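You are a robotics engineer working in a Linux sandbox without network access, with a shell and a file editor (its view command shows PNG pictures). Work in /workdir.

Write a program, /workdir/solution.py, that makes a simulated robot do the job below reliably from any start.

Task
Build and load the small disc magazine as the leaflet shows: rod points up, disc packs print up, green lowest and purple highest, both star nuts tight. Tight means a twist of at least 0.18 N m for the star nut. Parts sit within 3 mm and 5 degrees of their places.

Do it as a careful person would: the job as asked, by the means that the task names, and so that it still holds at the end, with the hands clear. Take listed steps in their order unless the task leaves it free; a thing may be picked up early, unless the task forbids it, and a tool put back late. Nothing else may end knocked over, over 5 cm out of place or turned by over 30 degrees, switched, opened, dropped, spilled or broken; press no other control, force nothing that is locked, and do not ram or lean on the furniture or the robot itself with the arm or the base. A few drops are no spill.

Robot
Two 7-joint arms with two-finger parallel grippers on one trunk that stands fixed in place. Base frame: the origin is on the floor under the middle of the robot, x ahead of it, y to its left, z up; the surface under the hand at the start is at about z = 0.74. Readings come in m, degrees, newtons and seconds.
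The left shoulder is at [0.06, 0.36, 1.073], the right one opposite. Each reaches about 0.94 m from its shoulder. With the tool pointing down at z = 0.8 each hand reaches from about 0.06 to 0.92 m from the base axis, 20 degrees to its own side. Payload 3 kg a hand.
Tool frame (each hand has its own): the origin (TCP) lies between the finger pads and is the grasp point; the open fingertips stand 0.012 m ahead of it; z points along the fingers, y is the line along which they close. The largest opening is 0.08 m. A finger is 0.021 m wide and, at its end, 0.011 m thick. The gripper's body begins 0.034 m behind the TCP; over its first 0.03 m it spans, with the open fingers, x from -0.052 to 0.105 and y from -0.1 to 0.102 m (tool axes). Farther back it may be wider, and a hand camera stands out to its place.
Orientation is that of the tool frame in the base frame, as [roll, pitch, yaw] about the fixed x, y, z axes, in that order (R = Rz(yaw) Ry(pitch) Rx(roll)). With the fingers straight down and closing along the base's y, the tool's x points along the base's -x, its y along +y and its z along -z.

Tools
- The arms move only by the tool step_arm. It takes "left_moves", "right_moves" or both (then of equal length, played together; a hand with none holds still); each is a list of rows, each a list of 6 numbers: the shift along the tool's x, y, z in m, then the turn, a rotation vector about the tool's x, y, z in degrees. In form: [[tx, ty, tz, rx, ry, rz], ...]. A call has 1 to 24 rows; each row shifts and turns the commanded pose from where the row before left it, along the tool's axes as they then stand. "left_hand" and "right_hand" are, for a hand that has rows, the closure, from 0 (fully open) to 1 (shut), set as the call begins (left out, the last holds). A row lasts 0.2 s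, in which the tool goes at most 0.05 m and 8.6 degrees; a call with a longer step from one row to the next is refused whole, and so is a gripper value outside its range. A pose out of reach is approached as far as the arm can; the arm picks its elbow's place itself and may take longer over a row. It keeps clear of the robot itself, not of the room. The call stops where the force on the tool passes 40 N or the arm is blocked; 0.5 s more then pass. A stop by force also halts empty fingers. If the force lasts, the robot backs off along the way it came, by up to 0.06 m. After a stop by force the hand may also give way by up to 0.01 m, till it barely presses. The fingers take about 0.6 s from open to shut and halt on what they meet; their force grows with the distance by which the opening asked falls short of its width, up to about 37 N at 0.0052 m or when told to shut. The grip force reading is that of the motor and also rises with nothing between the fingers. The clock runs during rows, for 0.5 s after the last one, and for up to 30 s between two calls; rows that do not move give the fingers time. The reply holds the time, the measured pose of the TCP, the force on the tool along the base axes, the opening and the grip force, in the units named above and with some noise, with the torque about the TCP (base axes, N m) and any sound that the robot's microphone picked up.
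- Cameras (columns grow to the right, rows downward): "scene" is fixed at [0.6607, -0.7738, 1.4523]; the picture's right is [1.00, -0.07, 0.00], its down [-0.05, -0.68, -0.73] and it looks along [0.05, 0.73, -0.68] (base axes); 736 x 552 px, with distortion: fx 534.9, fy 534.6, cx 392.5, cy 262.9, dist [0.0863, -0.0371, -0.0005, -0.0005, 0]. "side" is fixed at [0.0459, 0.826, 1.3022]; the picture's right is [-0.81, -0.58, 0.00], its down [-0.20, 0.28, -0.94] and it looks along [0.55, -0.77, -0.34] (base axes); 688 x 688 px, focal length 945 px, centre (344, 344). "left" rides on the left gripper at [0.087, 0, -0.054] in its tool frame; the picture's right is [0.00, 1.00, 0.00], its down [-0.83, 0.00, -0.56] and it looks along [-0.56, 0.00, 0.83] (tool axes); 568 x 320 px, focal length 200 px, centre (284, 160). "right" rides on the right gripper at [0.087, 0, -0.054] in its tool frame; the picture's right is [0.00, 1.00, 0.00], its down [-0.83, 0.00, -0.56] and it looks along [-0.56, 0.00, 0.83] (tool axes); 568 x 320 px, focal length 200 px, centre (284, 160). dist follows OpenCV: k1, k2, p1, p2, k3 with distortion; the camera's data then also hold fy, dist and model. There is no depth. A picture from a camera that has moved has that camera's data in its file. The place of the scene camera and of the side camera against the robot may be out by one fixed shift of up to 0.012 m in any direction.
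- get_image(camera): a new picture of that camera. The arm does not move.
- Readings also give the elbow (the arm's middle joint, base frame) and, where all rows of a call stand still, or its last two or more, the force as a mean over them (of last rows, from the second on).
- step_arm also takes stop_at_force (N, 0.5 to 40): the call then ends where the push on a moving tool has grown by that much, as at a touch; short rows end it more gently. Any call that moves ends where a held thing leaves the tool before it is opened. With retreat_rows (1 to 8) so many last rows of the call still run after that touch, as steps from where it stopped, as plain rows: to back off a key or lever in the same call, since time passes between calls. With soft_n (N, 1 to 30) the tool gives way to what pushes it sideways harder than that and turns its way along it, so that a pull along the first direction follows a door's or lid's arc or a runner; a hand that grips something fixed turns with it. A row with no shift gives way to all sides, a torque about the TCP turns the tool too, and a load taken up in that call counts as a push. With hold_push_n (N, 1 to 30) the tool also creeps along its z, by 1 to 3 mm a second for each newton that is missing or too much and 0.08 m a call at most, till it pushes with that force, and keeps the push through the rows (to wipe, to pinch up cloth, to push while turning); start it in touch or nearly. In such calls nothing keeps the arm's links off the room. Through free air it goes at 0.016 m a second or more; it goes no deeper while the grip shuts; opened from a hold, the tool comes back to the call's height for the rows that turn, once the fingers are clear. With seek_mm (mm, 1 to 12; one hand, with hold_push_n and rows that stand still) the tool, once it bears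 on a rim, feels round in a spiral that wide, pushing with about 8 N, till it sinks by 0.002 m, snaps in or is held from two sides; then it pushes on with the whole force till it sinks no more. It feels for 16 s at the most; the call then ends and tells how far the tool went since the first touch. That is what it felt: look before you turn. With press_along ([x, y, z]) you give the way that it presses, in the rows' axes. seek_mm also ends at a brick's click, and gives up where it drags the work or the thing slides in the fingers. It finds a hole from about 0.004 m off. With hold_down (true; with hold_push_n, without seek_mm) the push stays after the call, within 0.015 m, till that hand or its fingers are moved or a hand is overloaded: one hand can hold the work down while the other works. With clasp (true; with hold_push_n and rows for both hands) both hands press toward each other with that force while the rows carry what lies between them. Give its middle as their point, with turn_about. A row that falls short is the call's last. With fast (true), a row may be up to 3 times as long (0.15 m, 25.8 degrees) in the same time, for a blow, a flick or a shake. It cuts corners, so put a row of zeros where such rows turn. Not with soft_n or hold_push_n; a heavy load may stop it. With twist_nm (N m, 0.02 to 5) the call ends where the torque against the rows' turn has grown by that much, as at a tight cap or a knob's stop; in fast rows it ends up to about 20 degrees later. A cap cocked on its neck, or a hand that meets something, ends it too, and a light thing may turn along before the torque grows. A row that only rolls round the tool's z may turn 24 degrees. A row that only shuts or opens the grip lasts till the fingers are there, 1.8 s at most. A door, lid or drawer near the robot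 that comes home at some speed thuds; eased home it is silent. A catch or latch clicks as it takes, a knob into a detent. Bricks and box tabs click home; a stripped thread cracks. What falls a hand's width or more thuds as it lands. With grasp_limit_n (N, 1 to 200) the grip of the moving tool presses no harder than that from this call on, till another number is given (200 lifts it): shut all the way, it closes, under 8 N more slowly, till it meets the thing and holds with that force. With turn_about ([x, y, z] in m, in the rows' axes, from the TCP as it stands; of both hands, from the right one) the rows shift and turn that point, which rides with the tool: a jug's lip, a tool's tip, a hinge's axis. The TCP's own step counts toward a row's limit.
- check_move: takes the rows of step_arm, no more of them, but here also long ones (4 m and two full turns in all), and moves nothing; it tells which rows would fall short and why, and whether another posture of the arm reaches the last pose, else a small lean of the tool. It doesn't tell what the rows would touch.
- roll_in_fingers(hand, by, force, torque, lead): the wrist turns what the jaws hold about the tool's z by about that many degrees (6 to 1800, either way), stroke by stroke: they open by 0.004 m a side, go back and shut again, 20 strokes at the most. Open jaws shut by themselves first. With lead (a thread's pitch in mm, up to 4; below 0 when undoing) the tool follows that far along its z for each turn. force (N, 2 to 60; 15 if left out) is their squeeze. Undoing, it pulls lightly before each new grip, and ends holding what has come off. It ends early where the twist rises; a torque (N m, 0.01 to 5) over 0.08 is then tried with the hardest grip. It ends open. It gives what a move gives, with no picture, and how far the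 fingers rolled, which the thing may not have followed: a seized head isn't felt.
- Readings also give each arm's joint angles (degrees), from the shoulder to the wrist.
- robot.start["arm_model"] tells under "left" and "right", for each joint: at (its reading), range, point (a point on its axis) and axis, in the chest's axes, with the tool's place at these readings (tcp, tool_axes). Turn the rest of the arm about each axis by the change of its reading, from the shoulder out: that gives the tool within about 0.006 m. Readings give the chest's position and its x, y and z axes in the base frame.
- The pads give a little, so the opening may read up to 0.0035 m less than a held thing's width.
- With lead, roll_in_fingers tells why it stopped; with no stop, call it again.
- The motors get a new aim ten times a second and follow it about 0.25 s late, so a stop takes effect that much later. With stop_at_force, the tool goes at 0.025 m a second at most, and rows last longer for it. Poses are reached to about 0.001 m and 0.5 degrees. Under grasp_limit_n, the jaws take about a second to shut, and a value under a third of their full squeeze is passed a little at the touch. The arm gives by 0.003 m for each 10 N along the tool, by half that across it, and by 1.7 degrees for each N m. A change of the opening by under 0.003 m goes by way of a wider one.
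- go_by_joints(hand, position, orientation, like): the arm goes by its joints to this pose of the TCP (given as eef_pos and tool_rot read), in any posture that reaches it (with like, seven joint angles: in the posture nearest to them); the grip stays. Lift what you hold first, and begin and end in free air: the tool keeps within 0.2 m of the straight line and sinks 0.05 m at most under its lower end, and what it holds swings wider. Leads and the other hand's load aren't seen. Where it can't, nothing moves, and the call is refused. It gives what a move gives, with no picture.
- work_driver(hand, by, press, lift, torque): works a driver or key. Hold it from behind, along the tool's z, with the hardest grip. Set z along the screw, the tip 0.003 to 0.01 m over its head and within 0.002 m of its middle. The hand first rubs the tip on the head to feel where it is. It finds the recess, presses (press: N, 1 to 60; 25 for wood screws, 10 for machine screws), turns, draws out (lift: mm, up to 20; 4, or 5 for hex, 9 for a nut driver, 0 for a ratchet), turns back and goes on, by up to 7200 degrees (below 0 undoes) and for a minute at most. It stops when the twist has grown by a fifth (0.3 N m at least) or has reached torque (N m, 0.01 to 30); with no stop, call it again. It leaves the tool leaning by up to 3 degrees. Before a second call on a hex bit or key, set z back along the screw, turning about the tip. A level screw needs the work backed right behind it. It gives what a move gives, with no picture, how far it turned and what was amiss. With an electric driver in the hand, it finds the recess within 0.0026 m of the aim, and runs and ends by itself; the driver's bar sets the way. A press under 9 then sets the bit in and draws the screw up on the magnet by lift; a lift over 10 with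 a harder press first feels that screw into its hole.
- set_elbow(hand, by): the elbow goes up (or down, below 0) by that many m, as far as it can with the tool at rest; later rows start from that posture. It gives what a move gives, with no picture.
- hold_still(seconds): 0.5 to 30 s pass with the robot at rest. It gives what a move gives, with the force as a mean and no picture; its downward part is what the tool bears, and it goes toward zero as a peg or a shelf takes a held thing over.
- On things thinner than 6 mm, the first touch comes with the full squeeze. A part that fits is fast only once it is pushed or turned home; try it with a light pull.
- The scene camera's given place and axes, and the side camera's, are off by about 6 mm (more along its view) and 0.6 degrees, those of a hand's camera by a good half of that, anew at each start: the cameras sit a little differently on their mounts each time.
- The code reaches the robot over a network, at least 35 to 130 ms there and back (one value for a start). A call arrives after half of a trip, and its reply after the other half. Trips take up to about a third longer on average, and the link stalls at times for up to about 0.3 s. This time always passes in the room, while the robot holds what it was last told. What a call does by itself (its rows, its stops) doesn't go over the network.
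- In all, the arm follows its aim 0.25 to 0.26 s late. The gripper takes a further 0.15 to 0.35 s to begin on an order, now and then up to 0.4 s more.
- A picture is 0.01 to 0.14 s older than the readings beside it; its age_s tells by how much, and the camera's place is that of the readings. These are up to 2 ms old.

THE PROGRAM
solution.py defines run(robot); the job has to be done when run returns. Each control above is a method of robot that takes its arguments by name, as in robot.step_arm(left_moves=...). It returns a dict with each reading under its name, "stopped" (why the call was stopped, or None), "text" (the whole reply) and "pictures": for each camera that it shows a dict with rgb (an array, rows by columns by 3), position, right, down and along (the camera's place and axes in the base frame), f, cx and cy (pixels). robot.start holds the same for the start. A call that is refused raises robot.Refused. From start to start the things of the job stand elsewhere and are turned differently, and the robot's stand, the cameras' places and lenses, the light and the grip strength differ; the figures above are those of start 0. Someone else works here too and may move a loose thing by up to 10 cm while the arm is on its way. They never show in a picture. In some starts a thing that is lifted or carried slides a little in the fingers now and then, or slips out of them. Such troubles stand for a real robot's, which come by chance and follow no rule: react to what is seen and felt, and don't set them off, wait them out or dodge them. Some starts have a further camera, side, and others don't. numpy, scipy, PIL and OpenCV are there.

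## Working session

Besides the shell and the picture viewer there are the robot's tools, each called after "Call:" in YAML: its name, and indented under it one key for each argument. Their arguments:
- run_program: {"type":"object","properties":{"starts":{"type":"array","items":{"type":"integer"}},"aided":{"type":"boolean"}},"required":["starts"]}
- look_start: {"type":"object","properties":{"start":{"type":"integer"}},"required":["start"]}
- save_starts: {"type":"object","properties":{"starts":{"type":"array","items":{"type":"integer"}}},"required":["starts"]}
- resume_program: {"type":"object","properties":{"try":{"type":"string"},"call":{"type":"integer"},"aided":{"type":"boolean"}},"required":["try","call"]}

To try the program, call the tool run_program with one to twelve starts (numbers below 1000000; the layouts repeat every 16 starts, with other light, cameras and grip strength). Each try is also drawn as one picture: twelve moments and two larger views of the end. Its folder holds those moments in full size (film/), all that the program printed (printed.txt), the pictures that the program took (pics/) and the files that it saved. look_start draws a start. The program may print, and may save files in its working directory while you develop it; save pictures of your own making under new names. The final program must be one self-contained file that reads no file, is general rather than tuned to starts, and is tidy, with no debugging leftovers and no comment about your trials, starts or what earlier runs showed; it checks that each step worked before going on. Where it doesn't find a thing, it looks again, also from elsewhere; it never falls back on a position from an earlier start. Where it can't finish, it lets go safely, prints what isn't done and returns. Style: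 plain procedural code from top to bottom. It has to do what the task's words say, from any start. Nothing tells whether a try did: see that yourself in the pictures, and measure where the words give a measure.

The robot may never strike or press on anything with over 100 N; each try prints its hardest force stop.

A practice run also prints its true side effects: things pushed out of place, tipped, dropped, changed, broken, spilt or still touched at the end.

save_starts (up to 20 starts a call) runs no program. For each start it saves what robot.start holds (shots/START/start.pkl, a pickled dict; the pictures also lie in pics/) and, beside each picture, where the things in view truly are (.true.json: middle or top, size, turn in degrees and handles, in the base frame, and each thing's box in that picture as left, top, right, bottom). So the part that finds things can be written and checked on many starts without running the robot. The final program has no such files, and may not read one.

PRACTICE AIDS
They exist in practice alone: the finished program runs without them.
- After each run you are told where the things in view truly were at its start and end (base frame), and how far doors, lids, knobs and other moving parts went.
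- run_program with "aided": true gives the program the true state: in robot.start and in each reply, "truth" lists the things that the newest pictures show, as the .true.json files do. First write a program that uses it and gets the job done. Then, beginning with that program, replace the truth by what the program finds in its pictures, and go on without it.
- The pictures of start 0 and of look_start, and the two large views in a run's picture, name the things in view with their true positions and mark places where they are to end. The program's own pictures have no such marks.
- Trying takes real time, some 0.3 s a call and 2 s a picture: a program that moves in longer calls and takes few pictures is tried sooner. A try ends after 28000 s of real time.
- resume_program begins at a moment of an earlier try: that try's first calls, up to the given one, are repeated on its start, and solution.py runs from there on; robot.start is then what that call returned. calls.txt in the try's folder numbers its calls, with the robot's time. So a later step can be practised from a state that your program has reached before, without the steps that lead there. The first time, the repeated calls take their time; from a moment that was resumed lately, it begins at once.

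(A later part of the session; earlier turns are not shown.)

```bash
cd /workdir && cat p4.py
```

```text
# ---------------------------------------------------------------- knowing where things are

def covers(name, frame, point):
    x, y, _ = carried(inv(frame), [point])[0]
    return outside(x, y, *SHAPES[kind_of(name)][0][2:5]) < 0.006


def block_hole(rod):
    return state["things"]["block"] @ upright(BLOCK_HOLES[rod], 0, 0.008)


def note(name, frame):
    """Records where a thing is; the rods that still stand in the block go with it."""
    state["things"][name] = frame
    if name == "block":
        for rod in state["in block"]:
            state["things"][rod] = block_hole(rod)


def best_find(name, views):
    """Where the views show an upright part that is not one of the other known things, or None."""
    kind, finds = kind_of(name), []
    for view in views:
        for score, frame in candidates(kind, view)[:4]:
            frame, support = fit(name, frame, view, 1.0)
            taken = any(covers(other, place, frame[:3, 3]) for other, place in state["things"].items() if other not in BLOCK_HOLES)
            if support > 0.5 and score + support > SEARCH[kind][3] + 0.85 and not taken:
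                finds.append((score + support - norm(frame[:2, 3] - view["position"][:2]) / 2, frame))
    return max(finds, key=lambda find: find[0])[1] if finds else None


def survey(x=0.64, pitch=2):
    stops = (("left", 0.40), ("left", 0.12), ("right", -0.44), ("right", -0.16))
    return [look_from(hand, upright(x, y, 1.03) @ turn("y", pitch) @ DOWN) for hand, y in stops]


def views_around(hand, place):
    """Close views of a place from all sides."""
    views = []
    for yaw, pitch, z in ((60, 0, 0.92), (0, -20, 0.93), (-15, 0, 0.91), (-90, 0, 0.91), (-170, 20, 0.92), (-90, 0, 0.98)):
        tool = upright(*place[:2], z, bearing(hand, place) + HANDS[hand] * yaw) @ turn("y", pitch) @ DOWN
        views.append(look_from(hand, shifted(tool, (*-tool[:2, 2] * (z - TABLE - 0.03) - (0.1 * (z > 0.95), 0), 0))))
    return views


def calibrate(hand, base, views):
    """Looks at the base from all sides, and so finds the mount of the hand's camera and the base as that arm sees it."""
    views = [view for view in views if view["hand"] == hand] + views_around(hand, base[:3, 3])
    state["mounts"][hand] = np.zeros(7)
    for reach in (1.5, 0.5, 0.5, 0.2, 0.2):
        fits = [(*fit("base", base, view, reach), view) for view in views]
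        least = min(0.5, np.median([support for _, support, _ in fits]))
        sights = [matches("base", frame, view, 2) for frame, support, view in fits if support >= least]
        base = adjust(base, sights, level_freedom("base", base), [hand])
    print("DBG base", hand, base[:3, 3].round(4), round(heading(base), 2), round(support_of("base", base, views), 2), (state["mounts"][hand] * 1000).round(1))
    if support_of("base", base, views) < 0.6:
        raise Mishap("The %s hand's pictures of the base do not agree." % hand)
    state["bases"][hand] = state["things"]["base"] = base


def map_table(views):
    """Notes where bare wood is seen, and where it ends at the foot of the leaflet."""
    maps = [colour_maps(view, 0.0) for view in views]
    wood = np.max([cv2.morphologyEx(masks["wood"], cv2.MORPH_OPEN, np.ones((5, 5), np.uint8)) for masks in maps], axis=0)
    seen = np.max([sum(masks.values()) for masks in maps], axis=0)
    state["bare"] = cv2.distanceTransform(np.uint8(wood), cv2.DIST_L2, 5) * CELL
    blocked = cv2.morphologyEx(seen - wood, cv2.MORPH_OPEN, np.ones((25, 11), np.uint8)) > 0
    edge = np.where(blocked & (MAP_X > (MAP_X * wood).max(0)) & (wood.mean(0) > 0.25), MAP_X, MAP_X.max()).min(0)
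    state["far edge"] = cv2.erode(edge[None], np.ones((1, 21), np.uint8))[0]


def find(names, views):
    """Finds upright parts in the views; for those that are not found there, it looks again from elsewhere."""
    for other_look in ((0.64, 2), (0.74, -12), (0.58, 14), None):
        for name in names:
            frame = None if name in state["things"] else best_find(name, views)
            if frame is not None:
                note(name, frame)
        missing = [name for name in names if name not in state["things"]]
        if not missing:
            return
        views = survey(*other_look) if other_look else []
    raise Stuck("Not found: %s." % ", ".join(missing))


def find_everything():
    state.update(things={}, mounts={})
    views = survey()
    find(["base"], views)
    for hand in HANDS:
        calibrate(hand, state["things"]["base"], views)
    for view in views:
        view["maps"].clear()
    map_table(views)
    find(LOOSE, views)
    return True


def give_up_place(name):
    state["in block"].discard(name)
    state["missing"][name] = state["things"].pop(name)
    raise Mishap("The %s is not seen where it should be." % name)


def measure(name, view):
    """Checks in a view that a loose part is about where it was thought to be, and notes its exact place."""
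    thing = "block" if name in state["in block"] else name
    frame, support = fit(thing, state["things"][thing], view)
    print("DBG measure", name, ((frame - state["things"][thing])[:2, 3] * 1000).round(1), round(support, 2))
    if support < (0.72 if thing == "block" else 0.45):
        give_up_place(thing)
    note(thing, frame)
    if thing != name and matches(name, state["things"][name], view, 3)[-1] < 0.3:
        give_up_place(name)


# ---------------------------------------------------------------- finding a part that may lie in any way

def middle_of(kind):
    """The frame at the middle of a part's main prism, in the part's frame."""
    return upright(0, 0, np.mean(SHAPES[kind][0][5:7]))


def turned_over(kind, frame):
    return frame @ middle_of(kind) @ turn("y", 180) @ inv(middle_of(kind))


def without_known(view):
    """The view with the outlines of the known things blanked out."""
    for name, frame in state["things"].items():
        rows = outline([(*prism[:-1], ANY) for prism in SHAPES[kind_of(name)]], carried(inv(frame), [lens(view)[0]])[0])
        for ends in carried(frame, rows[:, None, :3] + rows[:, None, 6:9] * [[-0.002], [0.002]]):
            paint(view["clear"], view, ends, 1)
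    return view


def clues(kind, view, blur):
    """For each pixel: the edge through it, as cosine and sine of twice its direction, and how well its colour suits the part."""
    if (kind, blur) not in view["maps"]:
        x, y = (cv2.Sobel(view["rgb"], -1, k, 1 - k, scale=12.5 / np.exp(view["wood"].mean())) for k in (1, 0))
        edges = np.dstack([np.sum(x * x - y * y, -1), np.sum(2 * x * y, -1)]) / (np.sum(x * x + y * y, -1, keepdims=True) + 25)
        masks = colour_masks(view, view["rgb"])
        own = masks["grey"] | masks["black"] if kind == "rod" else masks[SEARCH[kind][0]]
        image = np.dstack([edges * np.sqrt(1 + blur ** 2 / 2), 1.5 * own - 0.5 - 0.5 * masks["wood"]]) * view["clear"][..., None]
        view["maps"][kind, blur] = cv2.GaussianBlur(np.float32(image), (0, 0), blur)
    return view["maps"][kind, blur]


def intrusion(kind, middles):
    """How deep a part with its middle at each of these frames would be in the table, the leaflet or another thing."""
    core = carried(middles, [(0, 0, z) for z in (np.linspace(-0.048, 0.048, 7) if kind == "rod" else [0])])
    if kind == "rod":
        core[..., 2] = np.where(np.abs(middles[:, 2:3, 2]) > 0.9, np.maximum(core[..., 2], middles[:, 2:3, 3] - 0.015), core[..., 2])
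    thinnest = min(SHAPES[kind][0][2], np.ptp(SHAPES[kind][0][5:7]) / 2)
    gaps = gaps_of(np.pad(core.reshape(-1, 3), ((0, 0), (0, 1)), constant_values=thinnest), obstacles()).reshape(len(core), -1).min(1)
    lowest = carried(middles, skin(kind)[::3] - middle_of(kind)[:3, 3])[..., 2].min(1)
    before = np.interp(middles[:, 1, 3], MAP_Y[0], state["far edge"]) - middles[:, 0, 3]
    return np.maximum(-np.min([gaps, lowest - TABLE, before - 0.005], axis=0) - 0.0025, 0)


def likeness(kind, middles, views, blur):
    """How well the views show the part's main prism with its middle at each of these frames."""
    rows = outline([(*SHAPES[kind][0][:-1], ANY)], np.array([0.1, 0.1 * (kind == "ring"), 0.3]))
    rows = rows[np.linspace(0, len(rows) - 1, 36).astype(int)]
    points = rows[:, :3] - middle_of(kind)[:3, 3]
    scores = 0
    for view in views:
        eye = np.einsum("ni,nij->nj", lens(view)[0] - middles[:, :3, 3], middles[:, :3, :3])
        if is_round(kind):
            facing = middles @ turn("z", np.degrees(np.arctan2(eye[:, 1], eye[:, 0])))
            eye[:, :2] = 1
        else:
            facing = middles.copy()
        facing[:, :3, :3] *= np.sign(eye)[:, None]
        pixels = project(view, carried(facing, points))
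        across = unit(project(view, carried(facing, points + 0.001 * rows[:, 6:9])) - pixels)[..., ::-1] * (-1, 1)
        across *= np.sign(np.sum(across * (pixels - pixels.mean(1, keepdims=True)), -1, keepdims=True))
        inner, edge, outer = (sample(clues(kind, view, blur), pixels + step * across) for step in (-2.5, 0, 2.5))
        x, y = np.moveaxis(across, -1, 0)
        scores += np.mean(edge[..., 0] * (x * x - y * y) + edge[..., 1] * 2 * x * y
                          + 0.5 * inner[..., 2] - 0.25 * np.maximum(outer[..., 2], 0), 1)
    return scores / len(views) - 100 * intrusion(kind, middles)


def along_edges(points, views):
    """Frames at the points, with their z along the line that agrees best with the edges there in all views."""
    planes = 0.02 * np.diag(UP)
    for view in views:
        eye, axes, _ = lens(view)
        cos, sin, _ = sample(clues("rod", view, 3), project(view, points.reshape(200, -1, 3))).reshape(-1, 3).T
        angle = np.arctan2(sin, cos) / 2
        normals = unit(np.cross(points - eye, np.c_[-np.sin(angle), np.cos(angle)] @ axes[:, :2].T))
        planes = planes + np.hypot(cos, sin)[:, None, None] * normals[:, :, None] * normals[:, None]
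    lines = np.linalg.eigh(planes)[1][..., 0]
    return shifted(rotated(180 * unit(lines + UP)), points)


def likely_frames(kind, views, low, high):
    """The likeliest frames of a part in a box: random ones where the colour suits, each bettered by trial."""
    random = np.random.default_rng(0)
    points = random.uniform(low, high, (600, 500, 3))
    suits = sum(sample(clues(kind, view, 1.5), project(view, points))[..., 2] for view in views).ravel()
    points = points.reshape(-1, 3)[suits > max(0.5 * suits.max(), 0)]
    points = np.vstack([chunk[distances(chunk, obstacles()).min(0) > 0.002] for chunk in np.array_split(points, 20)])
    if not len(points):
        return []
    points = random.choice(points, 40000)
    turns = rotated(Rotation.from_quat(random.normal(size=(len(points), 4))).as_rotvec(degrees=True))
    middles = along_edges(points, views) if kind == "rod" else shifted(turns, points) @ upright(0, 0.04 * (kind == "ring"))
    scores = np.concatenate([likeness(kind, chunk, views, 3) for chunk in np.array_split(middles, 20)])
    size = norm(skin(kind) - middle_of(kind)[:3, 3], axis=1).max()
    for count, rounds, blur in ((1500, 12, 3), (300, 30, 1.5), (80, 50, 0.7)):
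        middles = middles[np.argsort(-scores)[:count]]
        scores = likeness(kind, middles, views, blur)
        for _ in range(rounds):
            twists = random.normal(size=(count, 6)) * random.uniform(0, 0.0015 * blur, (count, 1)) / np.repeat([1, size], 3)
            trials = displaced(middles, twists)
            better = likeness(kind, trials, views, blur)
            middles, scores = np.where((better > scores)[:, None, None], trials, middles), np.maximum(better, scores)
    found = []
    for middle in middles[np.argsort(-scores)]:
        if all(norm((middle - other)[:3, 3]) > 0.008 or abs(middle[:3, 2] @ other[:3, 2]) < 0.96 for other in found):
            found.append(middle)
    return [middle @ inv(middle_of(kind)) for middle in found[:4]]


def print_shown(frame, view):
    """Above zero if the face of a pack that a view shows is as the frame has it: printed on top, blank below."""
    toward = unit(lens(view)[0] - frame[:3, 3]) @ frame[:3, 2]
    x, y = np.mgrid[-0.013:0.013:14j, -0.013:0.013:14j]
    pixels = project(view, carried(frame, np.dstack([x, y, np.full_like(x, 0.015 * (toward > 0))])))
    return toward * np.mean(sample(view["clear"], pixels) * (colour_masks(view, sample(view["rgb"], pixels))["grey"] - 0.05))


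def refined(name, frame, views, freedom):
    """The frame fitted to the edges in the views, with the right end up."""
    kind = kind_of(name)
    frame = fit_all(name, frame, views, freedom)
    ends = [frame, turned_over(kind, frame)]
    if kind in PACKS:
        return max(ends, key=lambda end: sum(print_shown(end, view) for view in views))
    if kind in ("plate", "ring") or (kind == "rod" and abs(frame[2, 2]) > 0.9):
        return max(ends, key=lambda end: end[2, 2])
    slides = np.arange(-0.03, 0.0301, 0.002) if kind == "rod" else np.arange(-0.003, 0.0031, 0.001)
    ends = [max((end @ upright(0, 0, slide) for slide in slides), key=lambda end: support_of(name, end, views)) for end in ends]
    return max((fit_all(name, end, views, freedom) for end in ends), key=lambda end: support_of(name, end, views))


def at_rest(kind, frame, ground=TABLE):
    """The frame tipped onto the nearest side and set on the ground at that height."""
    tilt = np.degrees(np.arccos(np.clip(frame[2, 2], -1, 1)))
    tip = np.radians(90 * round(tilt / 90) - tilt) * unit(np.cross(UP, frame[:3, 2]))
    frame = displaced(frame @ middle_of(kind), np.r_[0, 0, 0, tip]) @ inv(middle_of(kind))
    return shifted(frame, (ground - carried(frame, skin(kind))[:, 2].min()) * UP)


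def ground_under(kind, frame):
    """The height of the highest thing under a part."""
    prisms = obstacles()
    side, above = offsets(carried(frame, skin(kind)), prisms)
    return (prisms[((side < -0.002) & (above > 0)).any(1), -1] - 0.0007).max(initial=TABLE)


def likeliest(name, hand, views, place):
    """The frame near a place that the views support best, and that support. Seats and level rests are preferred."""
    kind, views = kind_of(name), [without_known(view) for view in views]
    homes = list(seats(kind, hand).values()) + ([block_hole(name)] if kind == "rod" else [])
    finds = [(support_of(name, home, views) + 0.1, home) for home in homes]
    for rough in likely_frames(kind, views, (*place[:2] - 0.11, TABLE), (*place[:2] + 0.11, TABLE + 0.14)):
        free = refined(name, rough, views, FREE)
        ground = ground_under(kind, free)
        level = at_rest(kind, free, ground)
        level = at_rest(kind, refined(name, level, views, level_freedom(name, level)), ground)
        finds += [(support_of(name, frame, views) + bonus - 50 * intrusion(kind, frame[None] @ middle_of(kind))[0], frame)
                  for frame, bonus in ((free, 0), (level, 0.05))]
    print("DBG supports", name, np.round([find[0] for find in finds], 2))
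    return max(finds, key=lambda find: find[0])


def hints(name, views):
    """Places where single views from afar show something like the part, likeliest first."""
    kind, places = kind_of(name), []
    finds = [(support_of(name, fit_all(name, frame, [view], FREE), [view]), (frame @ middle_of(kind))[:3, 3]) for view in map(without_known, views)
             for frame in likely_frames(kind, [view], (0.5, view["position"][1] - 0.33, TABLE), (1.05, view["position"][1] + 0.33, TABLE + 0.02))]
    print("DBG hints", [(round(float(support), 2), place.round(2)[:2].tolist()) for support, place in sorted(finds, key=lambda find: -find[0])[:8]])
    for _, place in sorted(finds, key=lambda find: -find[0]):
        if all(norm(place - other) > 0.07 for other in places):
            places.append(place)
    return places


def search(name):
    """Finds a part that has slipped or has been moved: near its last place, else anywhere on the table."""
    kind, last = kind_of(name), state["missing"][name]
    if name == "block":
        find([name], survey())
        return state["things"][name] @ turn("z", 180 * (state["things"][name][:2, 0] @ last[:2, 0] < 0))
    places, surveyed = [(last @ middle_of(kind))[:3, 3]], False
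    for _ in range(8):
        place = places.pop(0)
        hand = max(HANDS, key=lambda hand: spare_reach(hand, upright(*place) @ DOWN))
        support, frame = likeliest(name, hand, views_around(hand, place), place)
        middle = (frame @ middle_of(kind))[:3, 3]
        print("DBG search", name, place.round(3), round(support, 2), middle.round(4), frame[:3, 2].round(3))
        if support > 0.6 and norm((middle - place)[:2]) < 0.04:
            return frame
        if support > 0.45 and norm((middle - place)[:2]) >= 0.04:
            places.insert(0, middle)
        if not places and not surveyed:
            places = hints(name, survey())[:3] + [state["things"][thing][:3, 3] for thing in ("base", "block")]
            surveyed = True
        if not places:
            break
    raise Stuck("The %s is not found." % name)
```

```bash
cd /workdir && cat p5.py
```

```text
# ---------------------------------------------------------------- choosing how to hold and place a part

# Width across the fingers and height of the fingertips over the foot of an upright part that is to be fitted.
FITTING_GRIP = {"cylinder": (0.008, 0.0385), "plate": (0.05, 0.005), "rod": (0.01, 0.078), "ring": (0.058, 0.0025),
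                "nut": (0.03, 0.0075), **{colour: (0.05, 0.006) for colour in PACKS}}

# For any other grip: the width, and the points along and up the part that the pads may be aimed at.
HOLDS = {"cylinder": (0.026, [(0, 0.018), (0, 0.027), (0, 0.009)]), "plate": (0.05, [(0, 0.0067)]), "nut": (0.03, [(0, 0.012)]),
         "rod": (0.01, [(0, up) for up in (0.05, 0.035, 0.07, 0.089, 0.018)]),
         "ring": (0.058, [(along, 0.0045) for along in (0, 0.02, -0.02, 0.04, -0.04)]),
         **{colour: (0.05, [(0, 0.0075)]) for colour in PACKS}}

# Heights of a part's foot over the table: when it is seated, when it first meets the magazine,
# and the most at which it is guided well enough to be let go.
SEATING = {"cylinder": (0.008, 0.0275, 0.015), "plate": (0.045, 0.057, 0.051), "rod": (0.008, 0.0275, 0.014),
           "green": (0.059, 0.114, 0.067), "red": (0.074, 0.114, 0.079), "purple": (0.089, 0.114, 0.093),
           "ring": (0.105, 0.122, 0.108), "nut": (0.115, 0.122, 0.124)}
MOST_LEAN = 52
BACKS = (0, 0.003, 0.0055, 0.007, 0.009, 0.011, 0.014)
HANDOVER = (0.64, 0, 1.0)


def seats(kind, hand="left"):
    """The frames, as that arm sees them, of the seats on the base at which a part of that kind is still missing."""
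    places = {"rod": ROD_HOLES, "nut": POSTS}.get(kind, [(0, 0)])
    return {place: state["bases"][hand] @ upright(*place, SEATING[kind][0])
            for place in places if (kind, place) not in state["fitted"].values()}


def turns_of(kind, frame, step=5):
    """All the frames in which a part lies the same way."""
    return frame @ turn("z", np.arange(0, 360, step if is_round(kind) else 180))


def seat_goals(kind):
    seated, _, guided = SEATING[kind]
    return turns_of(kind, shifted(next(iter(seats(kind).values())), max(0, guided - seated - 0.003) * UP))


def grip_frame(along, up, pitch):
    """A tool frame in a part's frame; the fingers close along the part's x."""
    return upright(0, along, up, 90) @ turn("y", pitch) @ DOWN


def fitting_grips(kind):
    """Ways to hold an upright part from above, plainest first, as (awkwardness, lean, tool frame in the part's, width)."""
    width, tips = FITTING_GRIP[kind]
    pitches = [0] if kind == "nut" else sorted(range(-45, 46, 5), key=abs)
    return [(0, abs(pitch), grip_frame(0, tips + 0.012 * np.cos(angle) + 0.0105 * abs(np.sin(angle)), pitch), width)
            for pitch, angle in zip(pitches, np.radians(pitches))]


def any_grips(kind, frame):
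    """Ways to hold a part as it lies, plainest first, in the same form. The pads must reach well onto its sides."""
    width, aims = HOLDS[kind]
    tilt = np.degrees(np.arccos(np.clip(frame[2, 2], -1, 1)))
    points, ways = skin(kind), []
    pitches = [pitch for pitch in range(-175, 181, 5) if abs(abs(pitch) - tilt) < MOST_LEAN and (pitch % 10 == 0 or pitch % 45 == 0)]
    for pitch, (along, up), shift, roll in itertools.product(pitches, aims, (0, -0.006, 0.006), (0, -4, 4, -8, 8) if tilt < 1 else (0,)):
        sides = [(side * width / 2, along, z) for side in (-1, 1) for z in np.linspace(*SHAPES[kind][0][5:7], 40)]
        grips = grip_frame(along, up, pitch) @ turn("x", roll) @ shifted(np.eye(4), [(shift, 0, -0.001 - back) for back in BACKS])
        x, _, z = np.moveaxis(carried(inv(grips), sides), -1, 0)
        bites = -outside(x, z, 0.0105, 0.012, 0).reshape(-1, 2, 40).min(2).max(1)
        for grip, bite, nearest in zip(grips, bites, carried(inv(grips), points)[..., 2].min(1)):
            if bite > 0.0025 and nearest > -0.03:
                awkward = 200 * max(0.008 - bite, 0) + 30 * abs(shift) + 12 * norm(np.subtract((along, up), aims[0])) + abs(roll) / 10
                ways.append((awkward, abs(abs(pitch) - tilt), grip, width))
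    return sorted(ways, key=lambda way: way[0] + way[1] / 40)


def easiest(hand, tools, opening, prisms, least_room):
    """Of these tool frames, the one with most room, reach and wrist travel to spare, as (ease, frame); or None."""
    poses, spare = as_poses(hand, tools), spare_reach(hand, tools)
    wound = np.abs(HANDS[hand] * (poses[:, 5] - bearing(hand, poses)) + 45)
    lean = norm(poses[:, 3:5], axis=1)
    tips = carried(tools, np.vstack(finger_corners(opening)))[..., 2].min(1)
    usable = np.flatnonzero((spare > 0) & (wound < 145) & (lean < MOST_LEAN) & (tips > TABLE + 0.0007))
    if not len(usable):
        return None
    few = arm_balls(hand, tools[usable], opening)[:, np.r_[0:2 * len(FINGER):18, -16:0]]
    usable = usable[gaps_of(few.reshape(-1, 4), prisms).reshape(len(few), -1).min(1) > least_room]
    comfort = np.minimum(spare, 0.025) / 0.04 - 0.4 * (wound / 145) ** 3 - lean / 80 - np.abs(tools[:, 2, 1])
    for failed in state["failed"]:
        comfort -= norm(tools[:, :3, :3] - failed[:3, :3], axis=(1, 2)) + 20 * norm((tools - failed)[:, :3, 3], axis=1) < 0.7
    best = None
    for index in usable[np.argsort(-comfort[usable])]:
        if best and best[0] >= comfort[index] + 1:
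            break
        free = room(hand, tools[index], opening, prisms)
        ease = comfort[index] + min(free / 0.008, 1)
        if free > least_room and (best is None or ease > best[0]):
            best = ease, tools[index]
    return best


def easiest_take(name, hand, grip, width, prisms):
    tools = turns_of(kind_of(name), state["things"][name]) @ grip
    tools = tools[np.abs(tools[:, 2, 1]) < 0.42]
    return len(tools) and easiest(hand, tools, width + 2 * GAP, prisms, 0.002)


def squared(frame):
    """A part's frame in the tool's once the pads have centred it and turned it square."""
    axis = unit(frame[:3, 2] * (1, 0, 1))
    across = np.array([0, np.copysign(1, frame[1, 0]), 0])
    return np.vstack([np.c_[across, np.cross(axis, across), axis, frame[:3, 3] * (1, 0, 1)], (0, 0, 0, 1)])


def plan_move(name, goals, grips):
    """The easiest way for one hand to take a part from where it is to one of the goal frames, or None."""
    prisms, best = obstacles([name]), None
    for awkward, lean, grip, width in grips:
        if best and best["ease"] > 3.25 - awkward - lean / 40:
            break
        puts = goals @ inv(squared(inv(grip)))
        for hand in HANDS if puts[:, 2, 2].min() < -np.cos(np.radians(MOST_LEAN)) else ():
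            take = easiest_take(name, hand, grip, width, prisms)
            put = take and easiest(hand, puts, width + 2 * GAP, prisms, 0.001)
            if put and (best is None or take[0] + put[0] - awkward > best["ease"]):
                best = {"ease": take[0] + put[0] - awkward, "name": name, "hand": hand, "width": width, "take": take[1], "put": put[1]}
    return best


def meeting(hand, grip, width, next_grip, next_width):
    """Tool frames at which a hand can pass a part to the other one, their fingers closing crosswise; or None."""
    side, lean = HANDS[hand], np.degrees(np.arccos(np.clip(-grip[2, 2], -1, 1))) / 2
    for twist in (-90 * side, 90 * side):
        giver = upright(*HANDOVER) @ turn("x", -side * lean) @ turn("z", twist) @ DOWN
        for taker in giver @ inv(grip) @ turn("z", np.array([-90, 90])) @ next_grip:
            if side * taker[1, 2] > 0.3 and taker[2, 2] < 0.3 and taker[0, 0] < -0.7:
                ours, theirs = arm_balls(hand, giver, width + 2 * GAP), arm_balls(OTHER[hand], taker, next_width + 2 * GAP)
                if np.min(norm(ours[:, None, :3] - theirs[:, :3], axis=-1) - ours[:, 3:] - theirs[:, 3]) > 0.004:
                    return giver, taker
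    return None


def plan_handover(name, goals):
    """A way for one hand to take a part that has toppled, and for the other to take it over and set it upright; or None."""
    kind, prisms, frame = kind_of(name), obstacles([name]), state["things"][name]
    ends = {hand: [(grip, width, put[1]) for _, _, grip, width in fitting_grips(kind)[:9]
                   for put in [easiest(hand, goals @ grip, width + 2 * GAP, prisms, 0.001)] if put][:3] for hand in HANDS}
    for _, _, grip, width in any_grips(kind, frame) if is_round(kind) else ():
        for hand in HANDS:
            take = ends[OTHER[hand]] and easiest_take(name, hand, grip, width, prisms)
            for next_grip, next_width, put in ends[OTHER[hand]] if take else ():
                tools = meeting(hand, grip, width, next_grip, next_width)
                if tools:
                    return {"ease": take[0], "name": name, "hand": hand, "width": width, "take": take[1], "put": put,
                            "handover": (*tools, next_grip, next_width)}
    return None


def plan_fit(name):
    """A plan that brings a part to its seat, or None. Of parts that have toppled, only a rod is fitted as it is taken."""
    kind, frame = kind_of(name), state["things"][name]
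    if is_upright(frame):
        return plan_move(name, seat_goals(kind), fitting_grips(kind))
    if kind != "rod":
        return None
    if frame[2, 2] > 0.8:
        return plan_move(name, seat_goals(kind), any_grips(kind, frame))
    return plan_handover(name, seat_goals(kind)) or plan_move(name, seat_goals(kind), any_grips(kind, frame))


def plan_with(changes, planner, name):
    """The plan that there would be with some things in other places, or gone."""
    things = state["things"]
    state["things"] = {key: frame for key, frame in {**things, **changes}.items() if frame is not None}
    plan = planner(name)
    state["things"] = things
    return plan


def handiness(spots, prisms):
    """How good places on the table are to take a part from: roomy, far from tall things and from the edge, and within reach."""
    gaps = distances(spots * (1, 1, 0) + TABLE * UP, prisms)
    far = np.min([norm(spots[:, :2] - shoulder(hand)[:2], axis=1) for hand in HANDS], axis=0)
    return (np.minimum(gaps.min(0), 0.08) + np.minimum(gaps[prisms[:, -1] > 0.8].min(0), 0.15) / 2 - np.abs(spots[:, 1]) / 10
            - np.maximum(far - 0.74, 0) - 2 * np.maximum(0.61 - spots[:, 0], 0))


def staging_spots(name):
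    """Free places on the table, handiest first."""
    prisms = obstacles([name])
    size = norm(skin(kind_of(name)) - middle_of(kind_of(name))[:3, 3], axis=1).max()
    x, y, bare = np.stack([MAP_X, MAP_Y, state["bare"]])[:, ::5, ::5].reshape(3, -1)
    spots = np.c_[x, y, np.full_like(x, TABLE)][bare > min(size, 0.04) + 0.02]
    spots = spots[distances(spots, prisms).min(0) > size + 0.02]
    spots, chosen = spots[np.argsort(-handiness(spots, prisms))], []
    while len(spots) and len(chosen) < 8:
        chosen.append(spots[0])
        spots = spots[norm(spots - spots[0], axis=1) > 0.07]
    return chosen


def lying_goals(name, frame):
    """Frames in which a part rests on the free places of the table with the same side up as in that frame."""
    kind = kind_of(name)
    level = at_rest(kind, frame)
    level = shifted(level, -(level @ middle_of(kind))[:3, 3] * (1, 1, 0))
    return np.array([upright(*spot[:2], 0, yaw) @ level for spot in staging_spots(name) for yaw in range(0, 360, 20)]).reshape(-1, 4, 4)


def plan_shift(name):
    """A plan that sets a part upright on a place of the table from which it can be fitted, or None."""
    kind, goals = kind_of(name), []
    for spot in staging_spots(name) if kind != "rod" else ():
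        for yaw in [0] if is_round(kind) else range(0, 180, 30):
            plan = plan_with({name: upright(*spot, yaw)}, plan_fit, name)
            if plan and plan["ease"] > 1.2:
                goals += list(turns_of(kind, upright(*spot, yaw), 20))
    if not goals:
        return None
    frame, goals = state["things"][name], np.array(goals)
    plan = plan_move(name, goals, any_grips(kind, frame))
    return plan or (plan_move(name, goals, fitting_grips(kind)) if frame[2, 2] > 0.9 else plan_handover(name, goals))


def plan_lift_out(name):
    """A plan that lays a toppled part down again where there is more room, or None."""
    frame = state["things"][name]
    goals = lying_goals(name, frame)
    if is_upright(frame) or not len(goals):
        return None
    spun = np.concatenate([turns_of(kind_of(name), goal, 180) for goal in goals])
    return plan_move(name, spun, any_grips(kind_of(name), frame))


def plan_clearing(name):
    """A plan that shifts a loose part that lies close by, or None."""
    points = carried(state["things"][name], skin(kind_of(name)))
    gaps = {other: distances(points, obstacles(set(state["things"]) - {other})).min()
            for other in LOOSE[1:] if other != name and other not in state["fitted"]}
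    plans = (plan_shift(other) for other in sorted(gaps, key=gaps.get) if gaps[other] < 0.03)
    return next(filter(None, plans), None)


def plan_drag(name):
    """A plan that draws a part with the shut fingertips on top of it to a handier place, or None."""
    kind, frame, prisms = kind_of(name), state["things"][name], obstacles([name])
    points, middle = carried(frame, skin(kind)), (frame @ middle_of(kind))[:3, 3]
    top = points[:, 2].max() if is_upright(frame) else min(points[:, 2].max(), middle[2] + SHAPES[kind][0][2])
    leans = [(lean * np.cos(way), lean * np.sin(way), 0) for lean in range(1, MOST_LEAN, 5) for way in np.radians(range(0, 360, 8))]
    tools = (rotated(leans)[:, None] @ turn("z", np.arange(0, 360, 15)) @ DOWN).reshape(-1, 4, 4)
    corners = carried(tools, np.vstack(finger_corners(0)))
    low = np.exp((corners[..., 2:].min(1, keepdims=True) - corners[..., 2:]) / 0.002)
    tips = np.c_[np.sum(low * corners, 1)[:, :2] / low.sum(1), corners[..., 2].min(1)]
    aims = carried(frame, [(0, -0.037, 0), (0, 0.037, 0)]) if kind == "ring" else [middle]
    starts = [(*start, hand) for hand in HANDS for aim in aims
              for start in [easiest(hand, shifted(tools, (*aim[:2], top) - tips), 0, prisms, 0.002)] if start]
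    pulls = carried(turn("z", np.arange(0, 360, 15)), [(0.03, 0, 0), (0.06, 0, 0), (0.09, 0, 0)]).reshape(-1, 3)
    gains = handiness(middle + pulls, prisms) - handiness(middle[None], prisms) - norm(pulls, axis=1) / 10
    least = min(distances(points, prisms).min() - 0.0005, 0.003)
    for pull in pulls[np.argsort(-gains)[:np.sum(gains > 0.005)]]:
        steps = np.linspace(0, pull, 10)[1:]
        for _, start, hand in sorted(starts, key=lambda start: -start[0]):
            if (distances(np.vstack(points + steps[:, None]), prisms).min() > least
                    and all(room(hand, tool, 0, prisms) > 0.002 and spare_reach(hand, tool) > 0 for tool in shifted(start, steps))):
                return {"name": name, "hand": hand, "take": start, "pull": pull}
    return None


def plan_remedy(names):
    """A plan that brings one of these parts nearer to being fitted, or None."""
    plans = (planner(name) for planner in (plan_shift, plan_lift_out, plan_drag, plan_clearing) for name in names)
    return next(filter(None, plans), None)
```

```bash
cd /workdir && cat p6.py
```

```text
# ---------------------------------------------------------------- taking a part and putting it down

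def grasp(hand, name, frame, width):
    """Shuts the fingers on a part that is at that frame, and checks by their opening that they hold it."""
    held = squared(inv(tool_of(hand)) @ frame)
    set_jaws(hand, 0)
    print("DBG grip", name, hand, reading(hand, "width"), (held[:3, 3] * 1000).round(1), reading(hand, "contact_force"))
    if abs(reading(hand, "width") - width + 0.0012) > 0.0035:
        set_jaws(hand, width + 2 * GAP)
        raise Mishap("The fingers did not get hold of the %s." % name)
    state["things"].pop(name, None)
    state["in block"].discard(name)
    state["held"] = {"hand": hand, "name": name, "frame": held, "width": reading(hand, "width"), "opening": width + 2 * GAP}


def take(plan):
    """Measures the part from above and again from close by, and grips it as planned."""
    name, hand, width = plan["name"], plan["hand"], plan["width"]
    print("DBG plan", name, hand, round(plan["ease"], 2), as_poses(hand, plan["take"]).round(3), as_poses(hand, plan["put"]).round(3), "handover" in plan, "t", state["reading"]["time"])
    planned = state["things"][name]
    grip = inv(planned) @ plan["take"]
    over = 0.035 * unit(UP - plan["take"][:3, 1] * plan["take"][2, 1])
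    measure(name, look_from(hand, at_height(plan["take"], max(TRAVEL_HEIGHT, plan["take"][2, 3] + 0.05))))
    if norm((state["things"][name] - planned)[:2, 3]) > 0.004:
        raise Mishap("The %s lies a little off." % name)
    set_jaws(hand, width + 2 * GAP)
    state["failed"].append(plan["take"])
    approach(hand, shifted(state["things"][name] @ grip, over), width + 2 * GAP, obstacles([name]), 0)
    measure(name, look(hand))
    tool = state["things"][name] @ grip
    settle(hand, shifted(tool, over), tolerance=0.0008)
    if feel_to(hand, tool, 5) and norm((tool - tool_of(hand))[:3, 3]) > 0.003:
        raise Mishap("The fingers met something on their way to the %s." % name)
    settle(hand, tool, tolerance=0.0005)
    grasp(hand, name, state["things"][name], width)
    state["failed"].pop()


def hand_over(giver, taker, grip, width):
    """Passes the held part to the other hand."""
    held = state["held"]
    hand, other = held["hand"], OTHER[held["hand"]]
    park(other)
    carry(giver)
    settle(hand, giver, tolerance=0.001)
    part = tool_of(hand) @ held["frame"]
    tool = min(part @ turn("z", np.array([-90, 90])) @ grip, key=lambda tool: norm(tool - taker))
    move(other, tool @ upright(0, 0, -0.07), **{other + "_hand": 1 - (width + 2 * GAP) / OPEN})
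    settle(other, tool @ upright(0, 0, -0.04), tolerance=0.0008)
    try:
        if feel_to(other, tool, 5):
            raise Mishap("The hands did not meet as planned.")
        settle(other, tool, tolerance=0.0005)
        grasp(other, held["name"], part, width)
        set_jaws(hand, held["opening"])
        other = hand
    finally:
        move(other, tool_of(other) @ upright(0, 0, -0.07), 0.01)
    park(hand)


def fetch(plan):
    take(plan)
    if "handover" in plan:
        hand_over(*plan["handover"])
    carry(plan["put"])


def let_go(frame):
    held, state["held"] = state["held"], None
    note(held["name"], frame)
    set_jaws(held["hand"], held["opening"])
    rise(held["hand"])


def put_down(tool):
    """Lowers the held part till the table bears it, and lets go."""
    held = state["held"]
    approach(held["hand"], tool, held["width"], obstacles(), 0.015)
    feel_to(held["hand"], shifted(tool, -0.01 * UP), 3, 0.003)
    let_go(at_rest(kind_of(held["name"]), tool_of(held["hand"]) @ held["frame"]))


def put_aside():
    """Sets the held part down on a free place of the table, upright if the grip allows."""
    held = state["held"]
    for pitch in (0, 90, -90, 180):
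        goals = lying_goals(held["name"], turn("x", pitch))
        put = len(goals) and easiest(held["hand"], goals @ inv(held["frame"]), held["opening"], obstacles(), 0.001)
        if put:
            carry(put[1])
            return put_down(put[1])
    raise Stuck("There is no place to put the %s down." % held["name"])


def drag(plan):
    """Sets the shut fingertips on a part and draws it over the table."""
    name, hand, tool = plan["name"], plan["hand"], plan["take"]
    print("DBG drag", name, hand, as_poses(hand, tool).round(3), plan["pull"].round(3))
    measure(name, look_from(hand, at_height(tool, TRAVEL_HEIGHT)))
    set_jaws(hand, 0)
    state["failed"].append(tool)
    approach(hand, tool, 0, obstacles([name]), 0.03)
    settle(hand, shifted(tool, 0.03 * UP), tolerance=0.001)
    if not feel_to(hand, shifted(tool, -0.012 * UP), 2.5, 0.003):
        give_up_place(name)
    goal = shifted(tool_of(hand), plan["pull"])
    move(hand, goal, 0.004, hold_push_n=3, press_along=(-goal[2, :3]).tolist())
    state["missing"][name] = shifted(state["things"].pop(name), plan["pull"])


def shift(plan):
    if "pull" in plan:
        return drag(plan)
    fetch(plan)
    put_down(plan["put"])
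    state["shifted"].add(plan["name"])


# ---------------------------------------------------------------- fitting the parts

def insert(put, place):
    """Lowers the held part into its seat, feeling round for the way where it bears on a rim."""
    held = state["held"]
    hand, kind, frame = held["hand"], kind_of(held["name"]), held["frame"]
    seated, entry, guided = SEATING[kind]
    seat = seats(kind, hand)[place]
    yaw = heading(put @ frame) - heading(seat)
    tool = seat @ turn("z", yaw if is_round(kind) else 180 * round(yaw / 180)) @ inv(frame)
    prisms, lowest = obstacles(), -0.004
    while room(hand, shifted(tool, lowest * UP), held["opening"], prisms) < 0.0005 and lowest < guided - seated - 0.002:
        lowest += 0.001
    approach(hand, tool, held["width"], prisms, entry - seated + 0.012)
    across = tool[:3, 1]
    for count in range(16):
        aside = np.sqrt(count) * (np.cross(across, UP) * np.cos(2.4 * count) * (0.0005 + 0.00003 * count) + across * np.sin(2.4 * count) * 0.0004)
        settle(hand, shifted(tool, aside + (entry - seated + 0.003) * UP), frame[:3, 3])
        touched = feel_to(hand, at_height(tool_of(hand), tool[2, 3] + lowest), 5, 0.003)
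        print("DBG lower", held["name"], count, touched, (((tool_of(hand) @ frame) - seat)[:3, 3] * 1000).round(1), "lowest", round(lowest * 1000, 1), reading(hand, "contact_force"))
        if (tool_of(hand) @ frame)[2, 3] < TABLE + guided:
            return
        move(hand, at_height(tool_of(hand), tool[2, 3] + entry - seated + 0.003), 0.01)
    state["failed"].append(put)
    raise Mishap("The %s does not go in." % held["name"])


def screw_down(seat):
    """Rolls the held nut down its post till it is tight."""
    held, state["held"] = state["held"], None
    hand = held["hand"]
    state["missing"][held["name"]] = seat
    for _ in range(5):
        text = call("roll_in_fingers", hand=hand, by=1800, force=15, torque=0.25, lead=1.0)["text"]
        above = (tool_of(hand) @ held["frame"] - seat)[2, 3]
        print("DBG roll", [line for line in text.split("\n") if not line.startswith(("left", "right", "chest"))], round(above * 1000, 1))
        if "rose to the torque" in text and above < 0.003:
            note(held["name"], state["missing"].pop(held["name"]))
            return rise(hand)
    raise Mishap("The %s does not get tight." % held["name"])


def install(plan):
    """Fits a part as planned, and checks in a picture that it sits in its place."""
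    name, kind = plan["name"], kind_of(plan["name"])
    place = next(iter(seats(kind)))
    fetch(plan)
    hand = state["held"]["hand"]
    seat = seats(kind, hand)[place]
    insert(plan["put"], place)
    if kind == "nut":
        screw_down(seat)
    else:
        let_go(seat)
    support = matches(name, seat, look(hand), 2)[-1]
    print("DBG seated", name, round(support, 2))
    if support < 0.3:
        give_up_place(name)
    state["fitted"][name] = kind, place


def recover():
    """After a mishap: puts down what is held, lifts the hands and finds the parts that have gone astray."""
    if state["held"]:
        park(OTHER[state["held"]["hand"]])
        put_aside()
    for hand in HANDS:
        rise(hand)
    for name in list(state["missing"]):
        kind, frame = kind_of(name), search(name)
        del state["missing"][name]
        note(name, frame)
        for place, seat in seats(kind).items() if kind not in ("block", "nut") else ():
            if is_upright(frame) and norm((frame - seat)[:3, 3]) < 0.003:
                state["fitted"][name] = kind, place


def plan_ahead(last_chance):
    """A plan that shifts a part that the growing magazine would put out of reach, or None."""
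    base = state["things"]["base"]
    built = {rod: base @ upright(*hole, SEATING["rod"][0]) for rod, hole in zip(BLOCK_HOLES, ROD_HOLES)}
    for name in (*PACKS, "ring", "nut 1", "nut 2"):
        if name not in state["fitted"] and name not in state["shifted"]:
            later = dict(built, ring=base @ upright(0, 0, SEATING["ring"][0])) if kind_of(name) == "nut" else built
            fitting = plan_with(later, plan_fit, name)
            if fitting is None or fitting["ease"] < 1.2:
                plan = plan_shift(name) or (fitting is None and (last_chance or kind_of(name) != "nut") and plan_drag(name))
                if plan:
                    return plan
    return None


def do_step(step):
    """Does the next thing that a step of the leaflet needs. True once the step is done."""
    recover()
    if len(state["fitted"]) > step:
        return True
    plan = step in (STEPS.index("rod"), STEPS.index("ring")) and plan_ahead(STEPS[step] == "ring")
    if plan:
        shift(plan)
        return False
    names = [name for name in state["things"] if kind_of(name) == STEPS[step] and name not in state["fitted"]]
    names = [name for name in names if name not in state["in block"] and not stands_on_table(state["things"][name])] or names
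    plans = list(filter(None, map(plan_fit, names)))
    if plans:
        install(max(plans, key=lambda plan: plan["ease"]))
        return True
    plan = plan_remedy(names)
    if plan is None:
        raise Stuck("There is no way to take the %s." % STEPS[step])
    shift(plan)
    return False


def persist(action, *arguments):
    """Repeats an action till it is done, beginning again after each mishap."""
    for _ in range(14):
        try:
            if action(*arguments):
                return
        except Mishap as mishap:
            print(mishap)
    raise Stuck("Too many tries went wrong.")


def clear_hands():
    if state["held"]:
        park(OTHER[state["held"]["hand"]])
        put_aside()
    for hand in HANDS:
        park(hand)
    return True


def run(robot):
    state.clear()
    state.update({"robot": robot, "reading": robot.start, "bases": {}, "fitted": {}, "missing": {}, "held": None,
                  "in block": set(BLOCK_HOLES), "shifted": set(), "failed": []})
    try:
        persist(find_everything)
        for step in range(len(STEPS)):
            persist(do_step, step)
        print("The magazine is built and loaded.")
    except (Stuck, robot.Refused) as problem:
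        print(problem, "Not fitted: %s." % ", ".join(STEPS[len(state["fitted"]):]))
    try:
        persist(clear_hands)
    except (Stuck, robot.Refused) as problem:
        print(problem, "The hands could not be cleared.")
```

```bash
cd /workdir && cat dev.py dev_solution.py mk.sh modes.json rp.py ed.py; cat c5.py cases.py
```

```text
"""development driver: logging, injected drops, experiments"""
import sys,os,json,pickle,time,traceback
os.environ['OMP_NUM_THREADS']='1'
import numpy as np
from harness import Log
np.set_printoptions(suppress=True,linewidth=200)
NAME={'cylinder':'lift cylinder','plate':'lift plate','green':'fine disc pack','red':'medium disc pack','purple':'coarse disc pack','ring':'ring plate','nut':'star nut','block':'rod block','rod':'guide rod'}
class Dropper(Log):
    def __init__(s,robot,P,seed,chance,wild,kinds):
        Log.__init__(s,robot);s.P=P;s.rng=np.random.default_rng(seed);s.chance=chance;s.wild=wild;s.kinds=kinds;s.seen=None;s.count=None;s.done=set();s.truth=None
    def get_image(s,**kw):
        r=Log.__getattr__(s,'get_image')(**kw)
        if r.get('truth'):s.truth=r['truth']
        return r
    def step_arm(s,**kw):
        P=s.P;raw=Log.__getattr__(s,'step_arm');held=P.state['held']
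        if held is not s.seen:
            s.seen=held;s.count=None
            if held and held['name'] not in s.done and P.kind_of(held['name']) in s.kinds:
                s.done.add(held['name'])
                if s.rng.random()<s.chance:s.count=int(s.rng.integers(2,34))
        key=held and held['hand']+'_moves'
        if held and s.count is not None and key in kw and held['hand']+'_hand' not in kw:
            rows=kw[key];h=held['hand']
            if 'stop_at_force' in kw:s.count=1
            if s.count>len(rows):s.count-=len(rows)
            else:
                raw(**dict(kw,**{key:rows[:s.count]}));s.count=None;wild=s.rng.random()<s.wild and 'stop_at_force' not in kw and P.kind_of(held['name'])!='rod'
                if wild:
                    up=P.tool_of(h)[2,:3];raw(**{key:[[*(up*.02).tolist(),0,0,0]]*int(s.rng.integers(3,5))})
                    a=float(s.rng.choice([-1,1])*s.rng.uniform(3,7));raw(**{key:[[0,0,0,0,a,0]]*7})
                raw(**{key:[[0.]*6],h+'_hand':max(0.,1-(held['width']+.008)/.08)});raw(**{key:[[0.]*6]*2})
                r=raw(**{key:[[0.]*6],h+'_hand':1.});P.print('DBG INJECT',held['name'],'wild' if wild else '',r[h+'_eef_pos'],r[h+'_width'])
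                return r
        return raw(**kw)
def truth_of(robot,name,near=None):
    T=[t for t in robot.truth or [] if t['name']==NAME[name.split()[0]]]
    if near is not None and T:T=[min(T,key=lambda t:np.linalg.norm(np.array(t['centre'])-near))]
    return [{k:t[k] for k in t if k in('centre','tilt','yaw','foot_top_z')} for t in T]
def main(robot):
    import importlib,cv2,prog as P
    importlib.reload(P);cv2.setNumThreads(1)
    start=int(os.getcwd().split('start')[-1]) if 'start' in os.getcwd() else 0
    modes=json.load(open('/workdir/modes.json'));mode=modes.get(str(start),modes['default'])
    robot=Dropper(robot,P,start,mode.get('chance',0),mode.get('wild',0),mode.get('kinds',list(NAME)));t0=time.time();f=open('dbg.txt','w')
    def p(*a):
        print('[%d]'%robot.n,*a,file=f,flush=True)
        if not str(a[0]).startswith('DBG'):print(str(a[0])[:150],*a[1:])
    P.print=p
    def snap(tag):
        pickle.dump({k:v for k,v in P.state.items() if k not in('robot','reading')},open('%s_%d.pkl'%(tag,robot.n),'wb'))
    search0,around0,step0=P.search,P.views_around,P.do_step
    def search(name):
        F=search0(name);m=(F@P.middle_of(P.kind_of(name)))[:3,3]
        p('DBG FOUND',name,m.round(4),'tilt',round(float(np.degrees(np.arccos(np.clip(F[2,2],-1,1)))),1),'truth',truth_of(robot,name,m));return F
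    def around(hand,place):
        v=around0(hand,place)
        if P.state['missing']:snap('views')
        return v
    def step(k):
        snap('step');return step0(k)
    P.search,P.views_around,P.do_step=search,around,step
    try:
        if 'exp' in mode:importlib.import_module(mode['exp']).go(P,robot,mode,p)
        else:P.run(robot)
    except Exception:
        p('ERROR',traceback.format_exc()[-900:])
    p('DBG real time',round(time.time()-t0),'cwd',os.getcwd())
import sys; sys.path.insert(0,'/workdir')
def run(robot):
    import dev
    dev.main(robot)
#!/bin/sh
cd /workdir; cat p[0-9].py > prog.py
{"default": {"chance": 0.6, "wild": 0.4}, "50": {"exp": "exp2", "leans": [1, 1, 1, 1, 45, 45, 1]}, "51": {"exp": "exp2", "leans": [25, 25, 45, 45, 25, 1, 20]}, "48": {}, "52": {}, "57": {"exp": "exp3", "state": "/workdir/runs/020_start57/step_318.pkl"}}"""replay helpers: rebuild views and state from a run folder"""
import prog, pickle, types, glob, numpy as np, cv2, harness
from prog import *
np.set_printoptions(suppress=True,linewidth=200,precision=4)
_L={}
def log(run):
    if run not in _L:
        _L.clear(); _L[run]=harness.load('runs/'+run)
    return _L[run]
def reading_at(run,n):
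    L=log(run)
    while 'left_eef_pos' not in L[n][2]: n-=1
    return L[n][2]
def view_at(run,n):
    L=log(run); c=L[n][1]['camera']; state['reading']=reading_at(run,n)
    return as_view(c,L[n][2]['pictures'][c])
def restore(run,n,tag='views'):
    L=log(run); state.clear(); state.update(pickle.load(open('runs/%s/%s_%d.pkl'%(run,tag,n),'rb')))
    state.update(robot=types.SimpleNamespace(start=L[0][2]),reading=reading_at(run,n))
def views_before(run,n,k=6):
    L=log(run); idx=[i for i in range(n+1) if L[i][0]=='get_image'][-k:]
    return [view_at(run,i) for i in idx],idx
def truth(run,n):
    return log(run)[n][2].get('truth')
def draw(name,frames,views,out='v/a.png',half=70,scale=3,cols=3,centre=None):
    from sheet import sheet
    ims=[]
    for v in views:
        c=project(v,(frames[0]@middle_of(kind_of(name)))[:3,3] if centre is None else np.array(centre)); x0=int(np.clip(c[0]-half*1.3,0,568-2.6*half-1));y0=int(np.clip(c[1]-half,0,320-2*half))
        im=np.uint8(np.clip(v['raw'] if 'raw' in v else v['rgb'],0,255))[y0:y0+2*half,x0:x0+int(2.6*half)]; im=cv2.resize(im,None,fx=scale,fy=scale,interpolation=cv2.INTER_CUBIC)
        for F,col in zip(frames,[(255,0,0),(0,255,0),(0,0,255),(255,255,0),(255,0,255),(0,255,255)]):
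            rows=seen_outline(name,F,v)
            for p in project(v,carried(F,rows[:,:3])): cv2.circle(im,(int((p[0]-x0+.5)*scale),int((p[1]-y0+.5)*scale)),1,col,-1)
        ims.append(im)
    sheet(ims,out,cols,1)
def case(tag):
    c=pickle.load(open('cases/%s.pkl'%tag,'rb')); state.clear(); state.update(c['state']); state['robot']=types.SimpleNamespace(start=c['start'])
    V=[]
    for cam,rd,p in c['shots']:
        state['reading']=rd; v=as_view(cam,p); v['raw']=p['rgb']; V.append(v)
    return c['name'],c['truth'],V
def crops(views,centre,half=45,scale=3):
    ims=[]
    for v in views:
        c=project(v,np.array(centre)); im=cv2.getRectSubPix(np.uint8(v['raw']),(2*half,2*half),(float(round(c[0])),float(round(c[1]))))
        ims.append(cv2.resize(im,None,fx=scale,fy=scale,interpolation=cv2.INTER_CUBIC))
    return ims
def sub(f,a,b):
    s=open(f).read(); assert s.count(a)==1,(f,a[:60],s.count(a)); open(f,'w').write(s.replace(a,b))
def swap(f,start,end,new):
    s=open(f).read(); a=s.index(start); b=s.index(end,a+1) if end else len(s); open(f,'w').write(s[:a]+new+s[b:])
from rp import *
import os,sys,time,fnmatch
tags=sorted(f[:-4] for f in os.listdir('cases')); tags=[t for t in tags if any(fnmatch.fnmatch(t,p) for p in sys.argv[2:] or ['*'])]
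msg=[]; prog.print=lambda *a:msg.append(a[-1])
for tag in tags:
    name,t,V=case(tag); kind=kind_of(name)
    if sys.argv[1]!='all' and kind not in sys.argv[1]: continue
    T=tool_of(V[0]['hand']); place=np.array(pickle.load(open('cases/%s.pkl'%tag,'rb'))['shots'][2][1][V[0]['hand']+'_eef_pos'])
    t0=time.time(); s,F=likeliest(name,V[0]['hand'],V,place); c=carried(F,[(0,0,{'rod':.053,'cylinder':.0245,'nut':.009,'plate':.007}.get(kind,middle_of(kind)[2,3]))])[0]
    print(tag,name,'%.2f'%s,'err',((c-t['centre'])*1000).round().astype(int) if t else None,'tilt',round(np.degrees(np.arccos(np.clip(F[2,2],-1,1)))),t and t['tilt'],'dir',round(np.degrees(np.arctan2(F[1,2],F[0,2]))),t and t['yaw'],'off',t and int(1000*norm(place[:2]-t['centre'][:2])),msg[-1],'%ds'%(time.time()-t0),flush=True)
"""index of all logged searches: run, call, name, truth"""
from rp import *
import re,os,sys
NAME={'cylinder':'lift cylinder','plate':'lift plate','green':'fine disc pack','red':'medium disc pack','purple':'coarse disc pack','ring':'ring plate','nut':'star nut','block':'rod block','rod':'guide rod'}
os.makedirs('cases',exist_ok=True)
for d in sorted(glob.glob('runs/%s*'%sys.argv[1])):
    run=d[5:]
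    for f in sorted(glob.glob(d+'/views_*.pkl'),key=lambda f:int(re.findall(r'\d+',f)[-1])):
        n=int(re.findall(r'\d+',f)[-1]); restore(run,n); name=list(state['missing'])[0]
        L=log(run); idx=[i for i in range(n+1) if L[i][0]=='get_image'][-6:]
        T=[t for i in idx for t in (L[i][2].get('truth') or []) if t['name']==NAME[kind_of(name)]]
        known=[(F@middle_of(kind_of(k)))[:3,3] for k,F in state['things'].items() if kind_of(k)==kind_of(name)]
        T=[t for t in T if all(norm(np.array(t['centre'])-k)>.012 for k in known)]
        st={k:v for k,v in state.items() if k not in('robot','reading')}
        start={k:v for k,v in L[0][2].items() if k!='pictures'}
        pickle.dump(dict(state=st,start=start,name=name,truth=T[-1] if T else None,shots=[(L[i][1]['camera'],{k:v for k,v in reading_at(run,i).items() if k!='pictures'},L[i][2]['pictures'][L[i][1]['camera']]) for i in idx]),open('cases/%s_%03d.pkl'%(run.replace('_start','_'),n),'wb'))
        print(run,n,name,{k:T[-1][k] for k in('centre','yaw','tilt')} if T else None)
```

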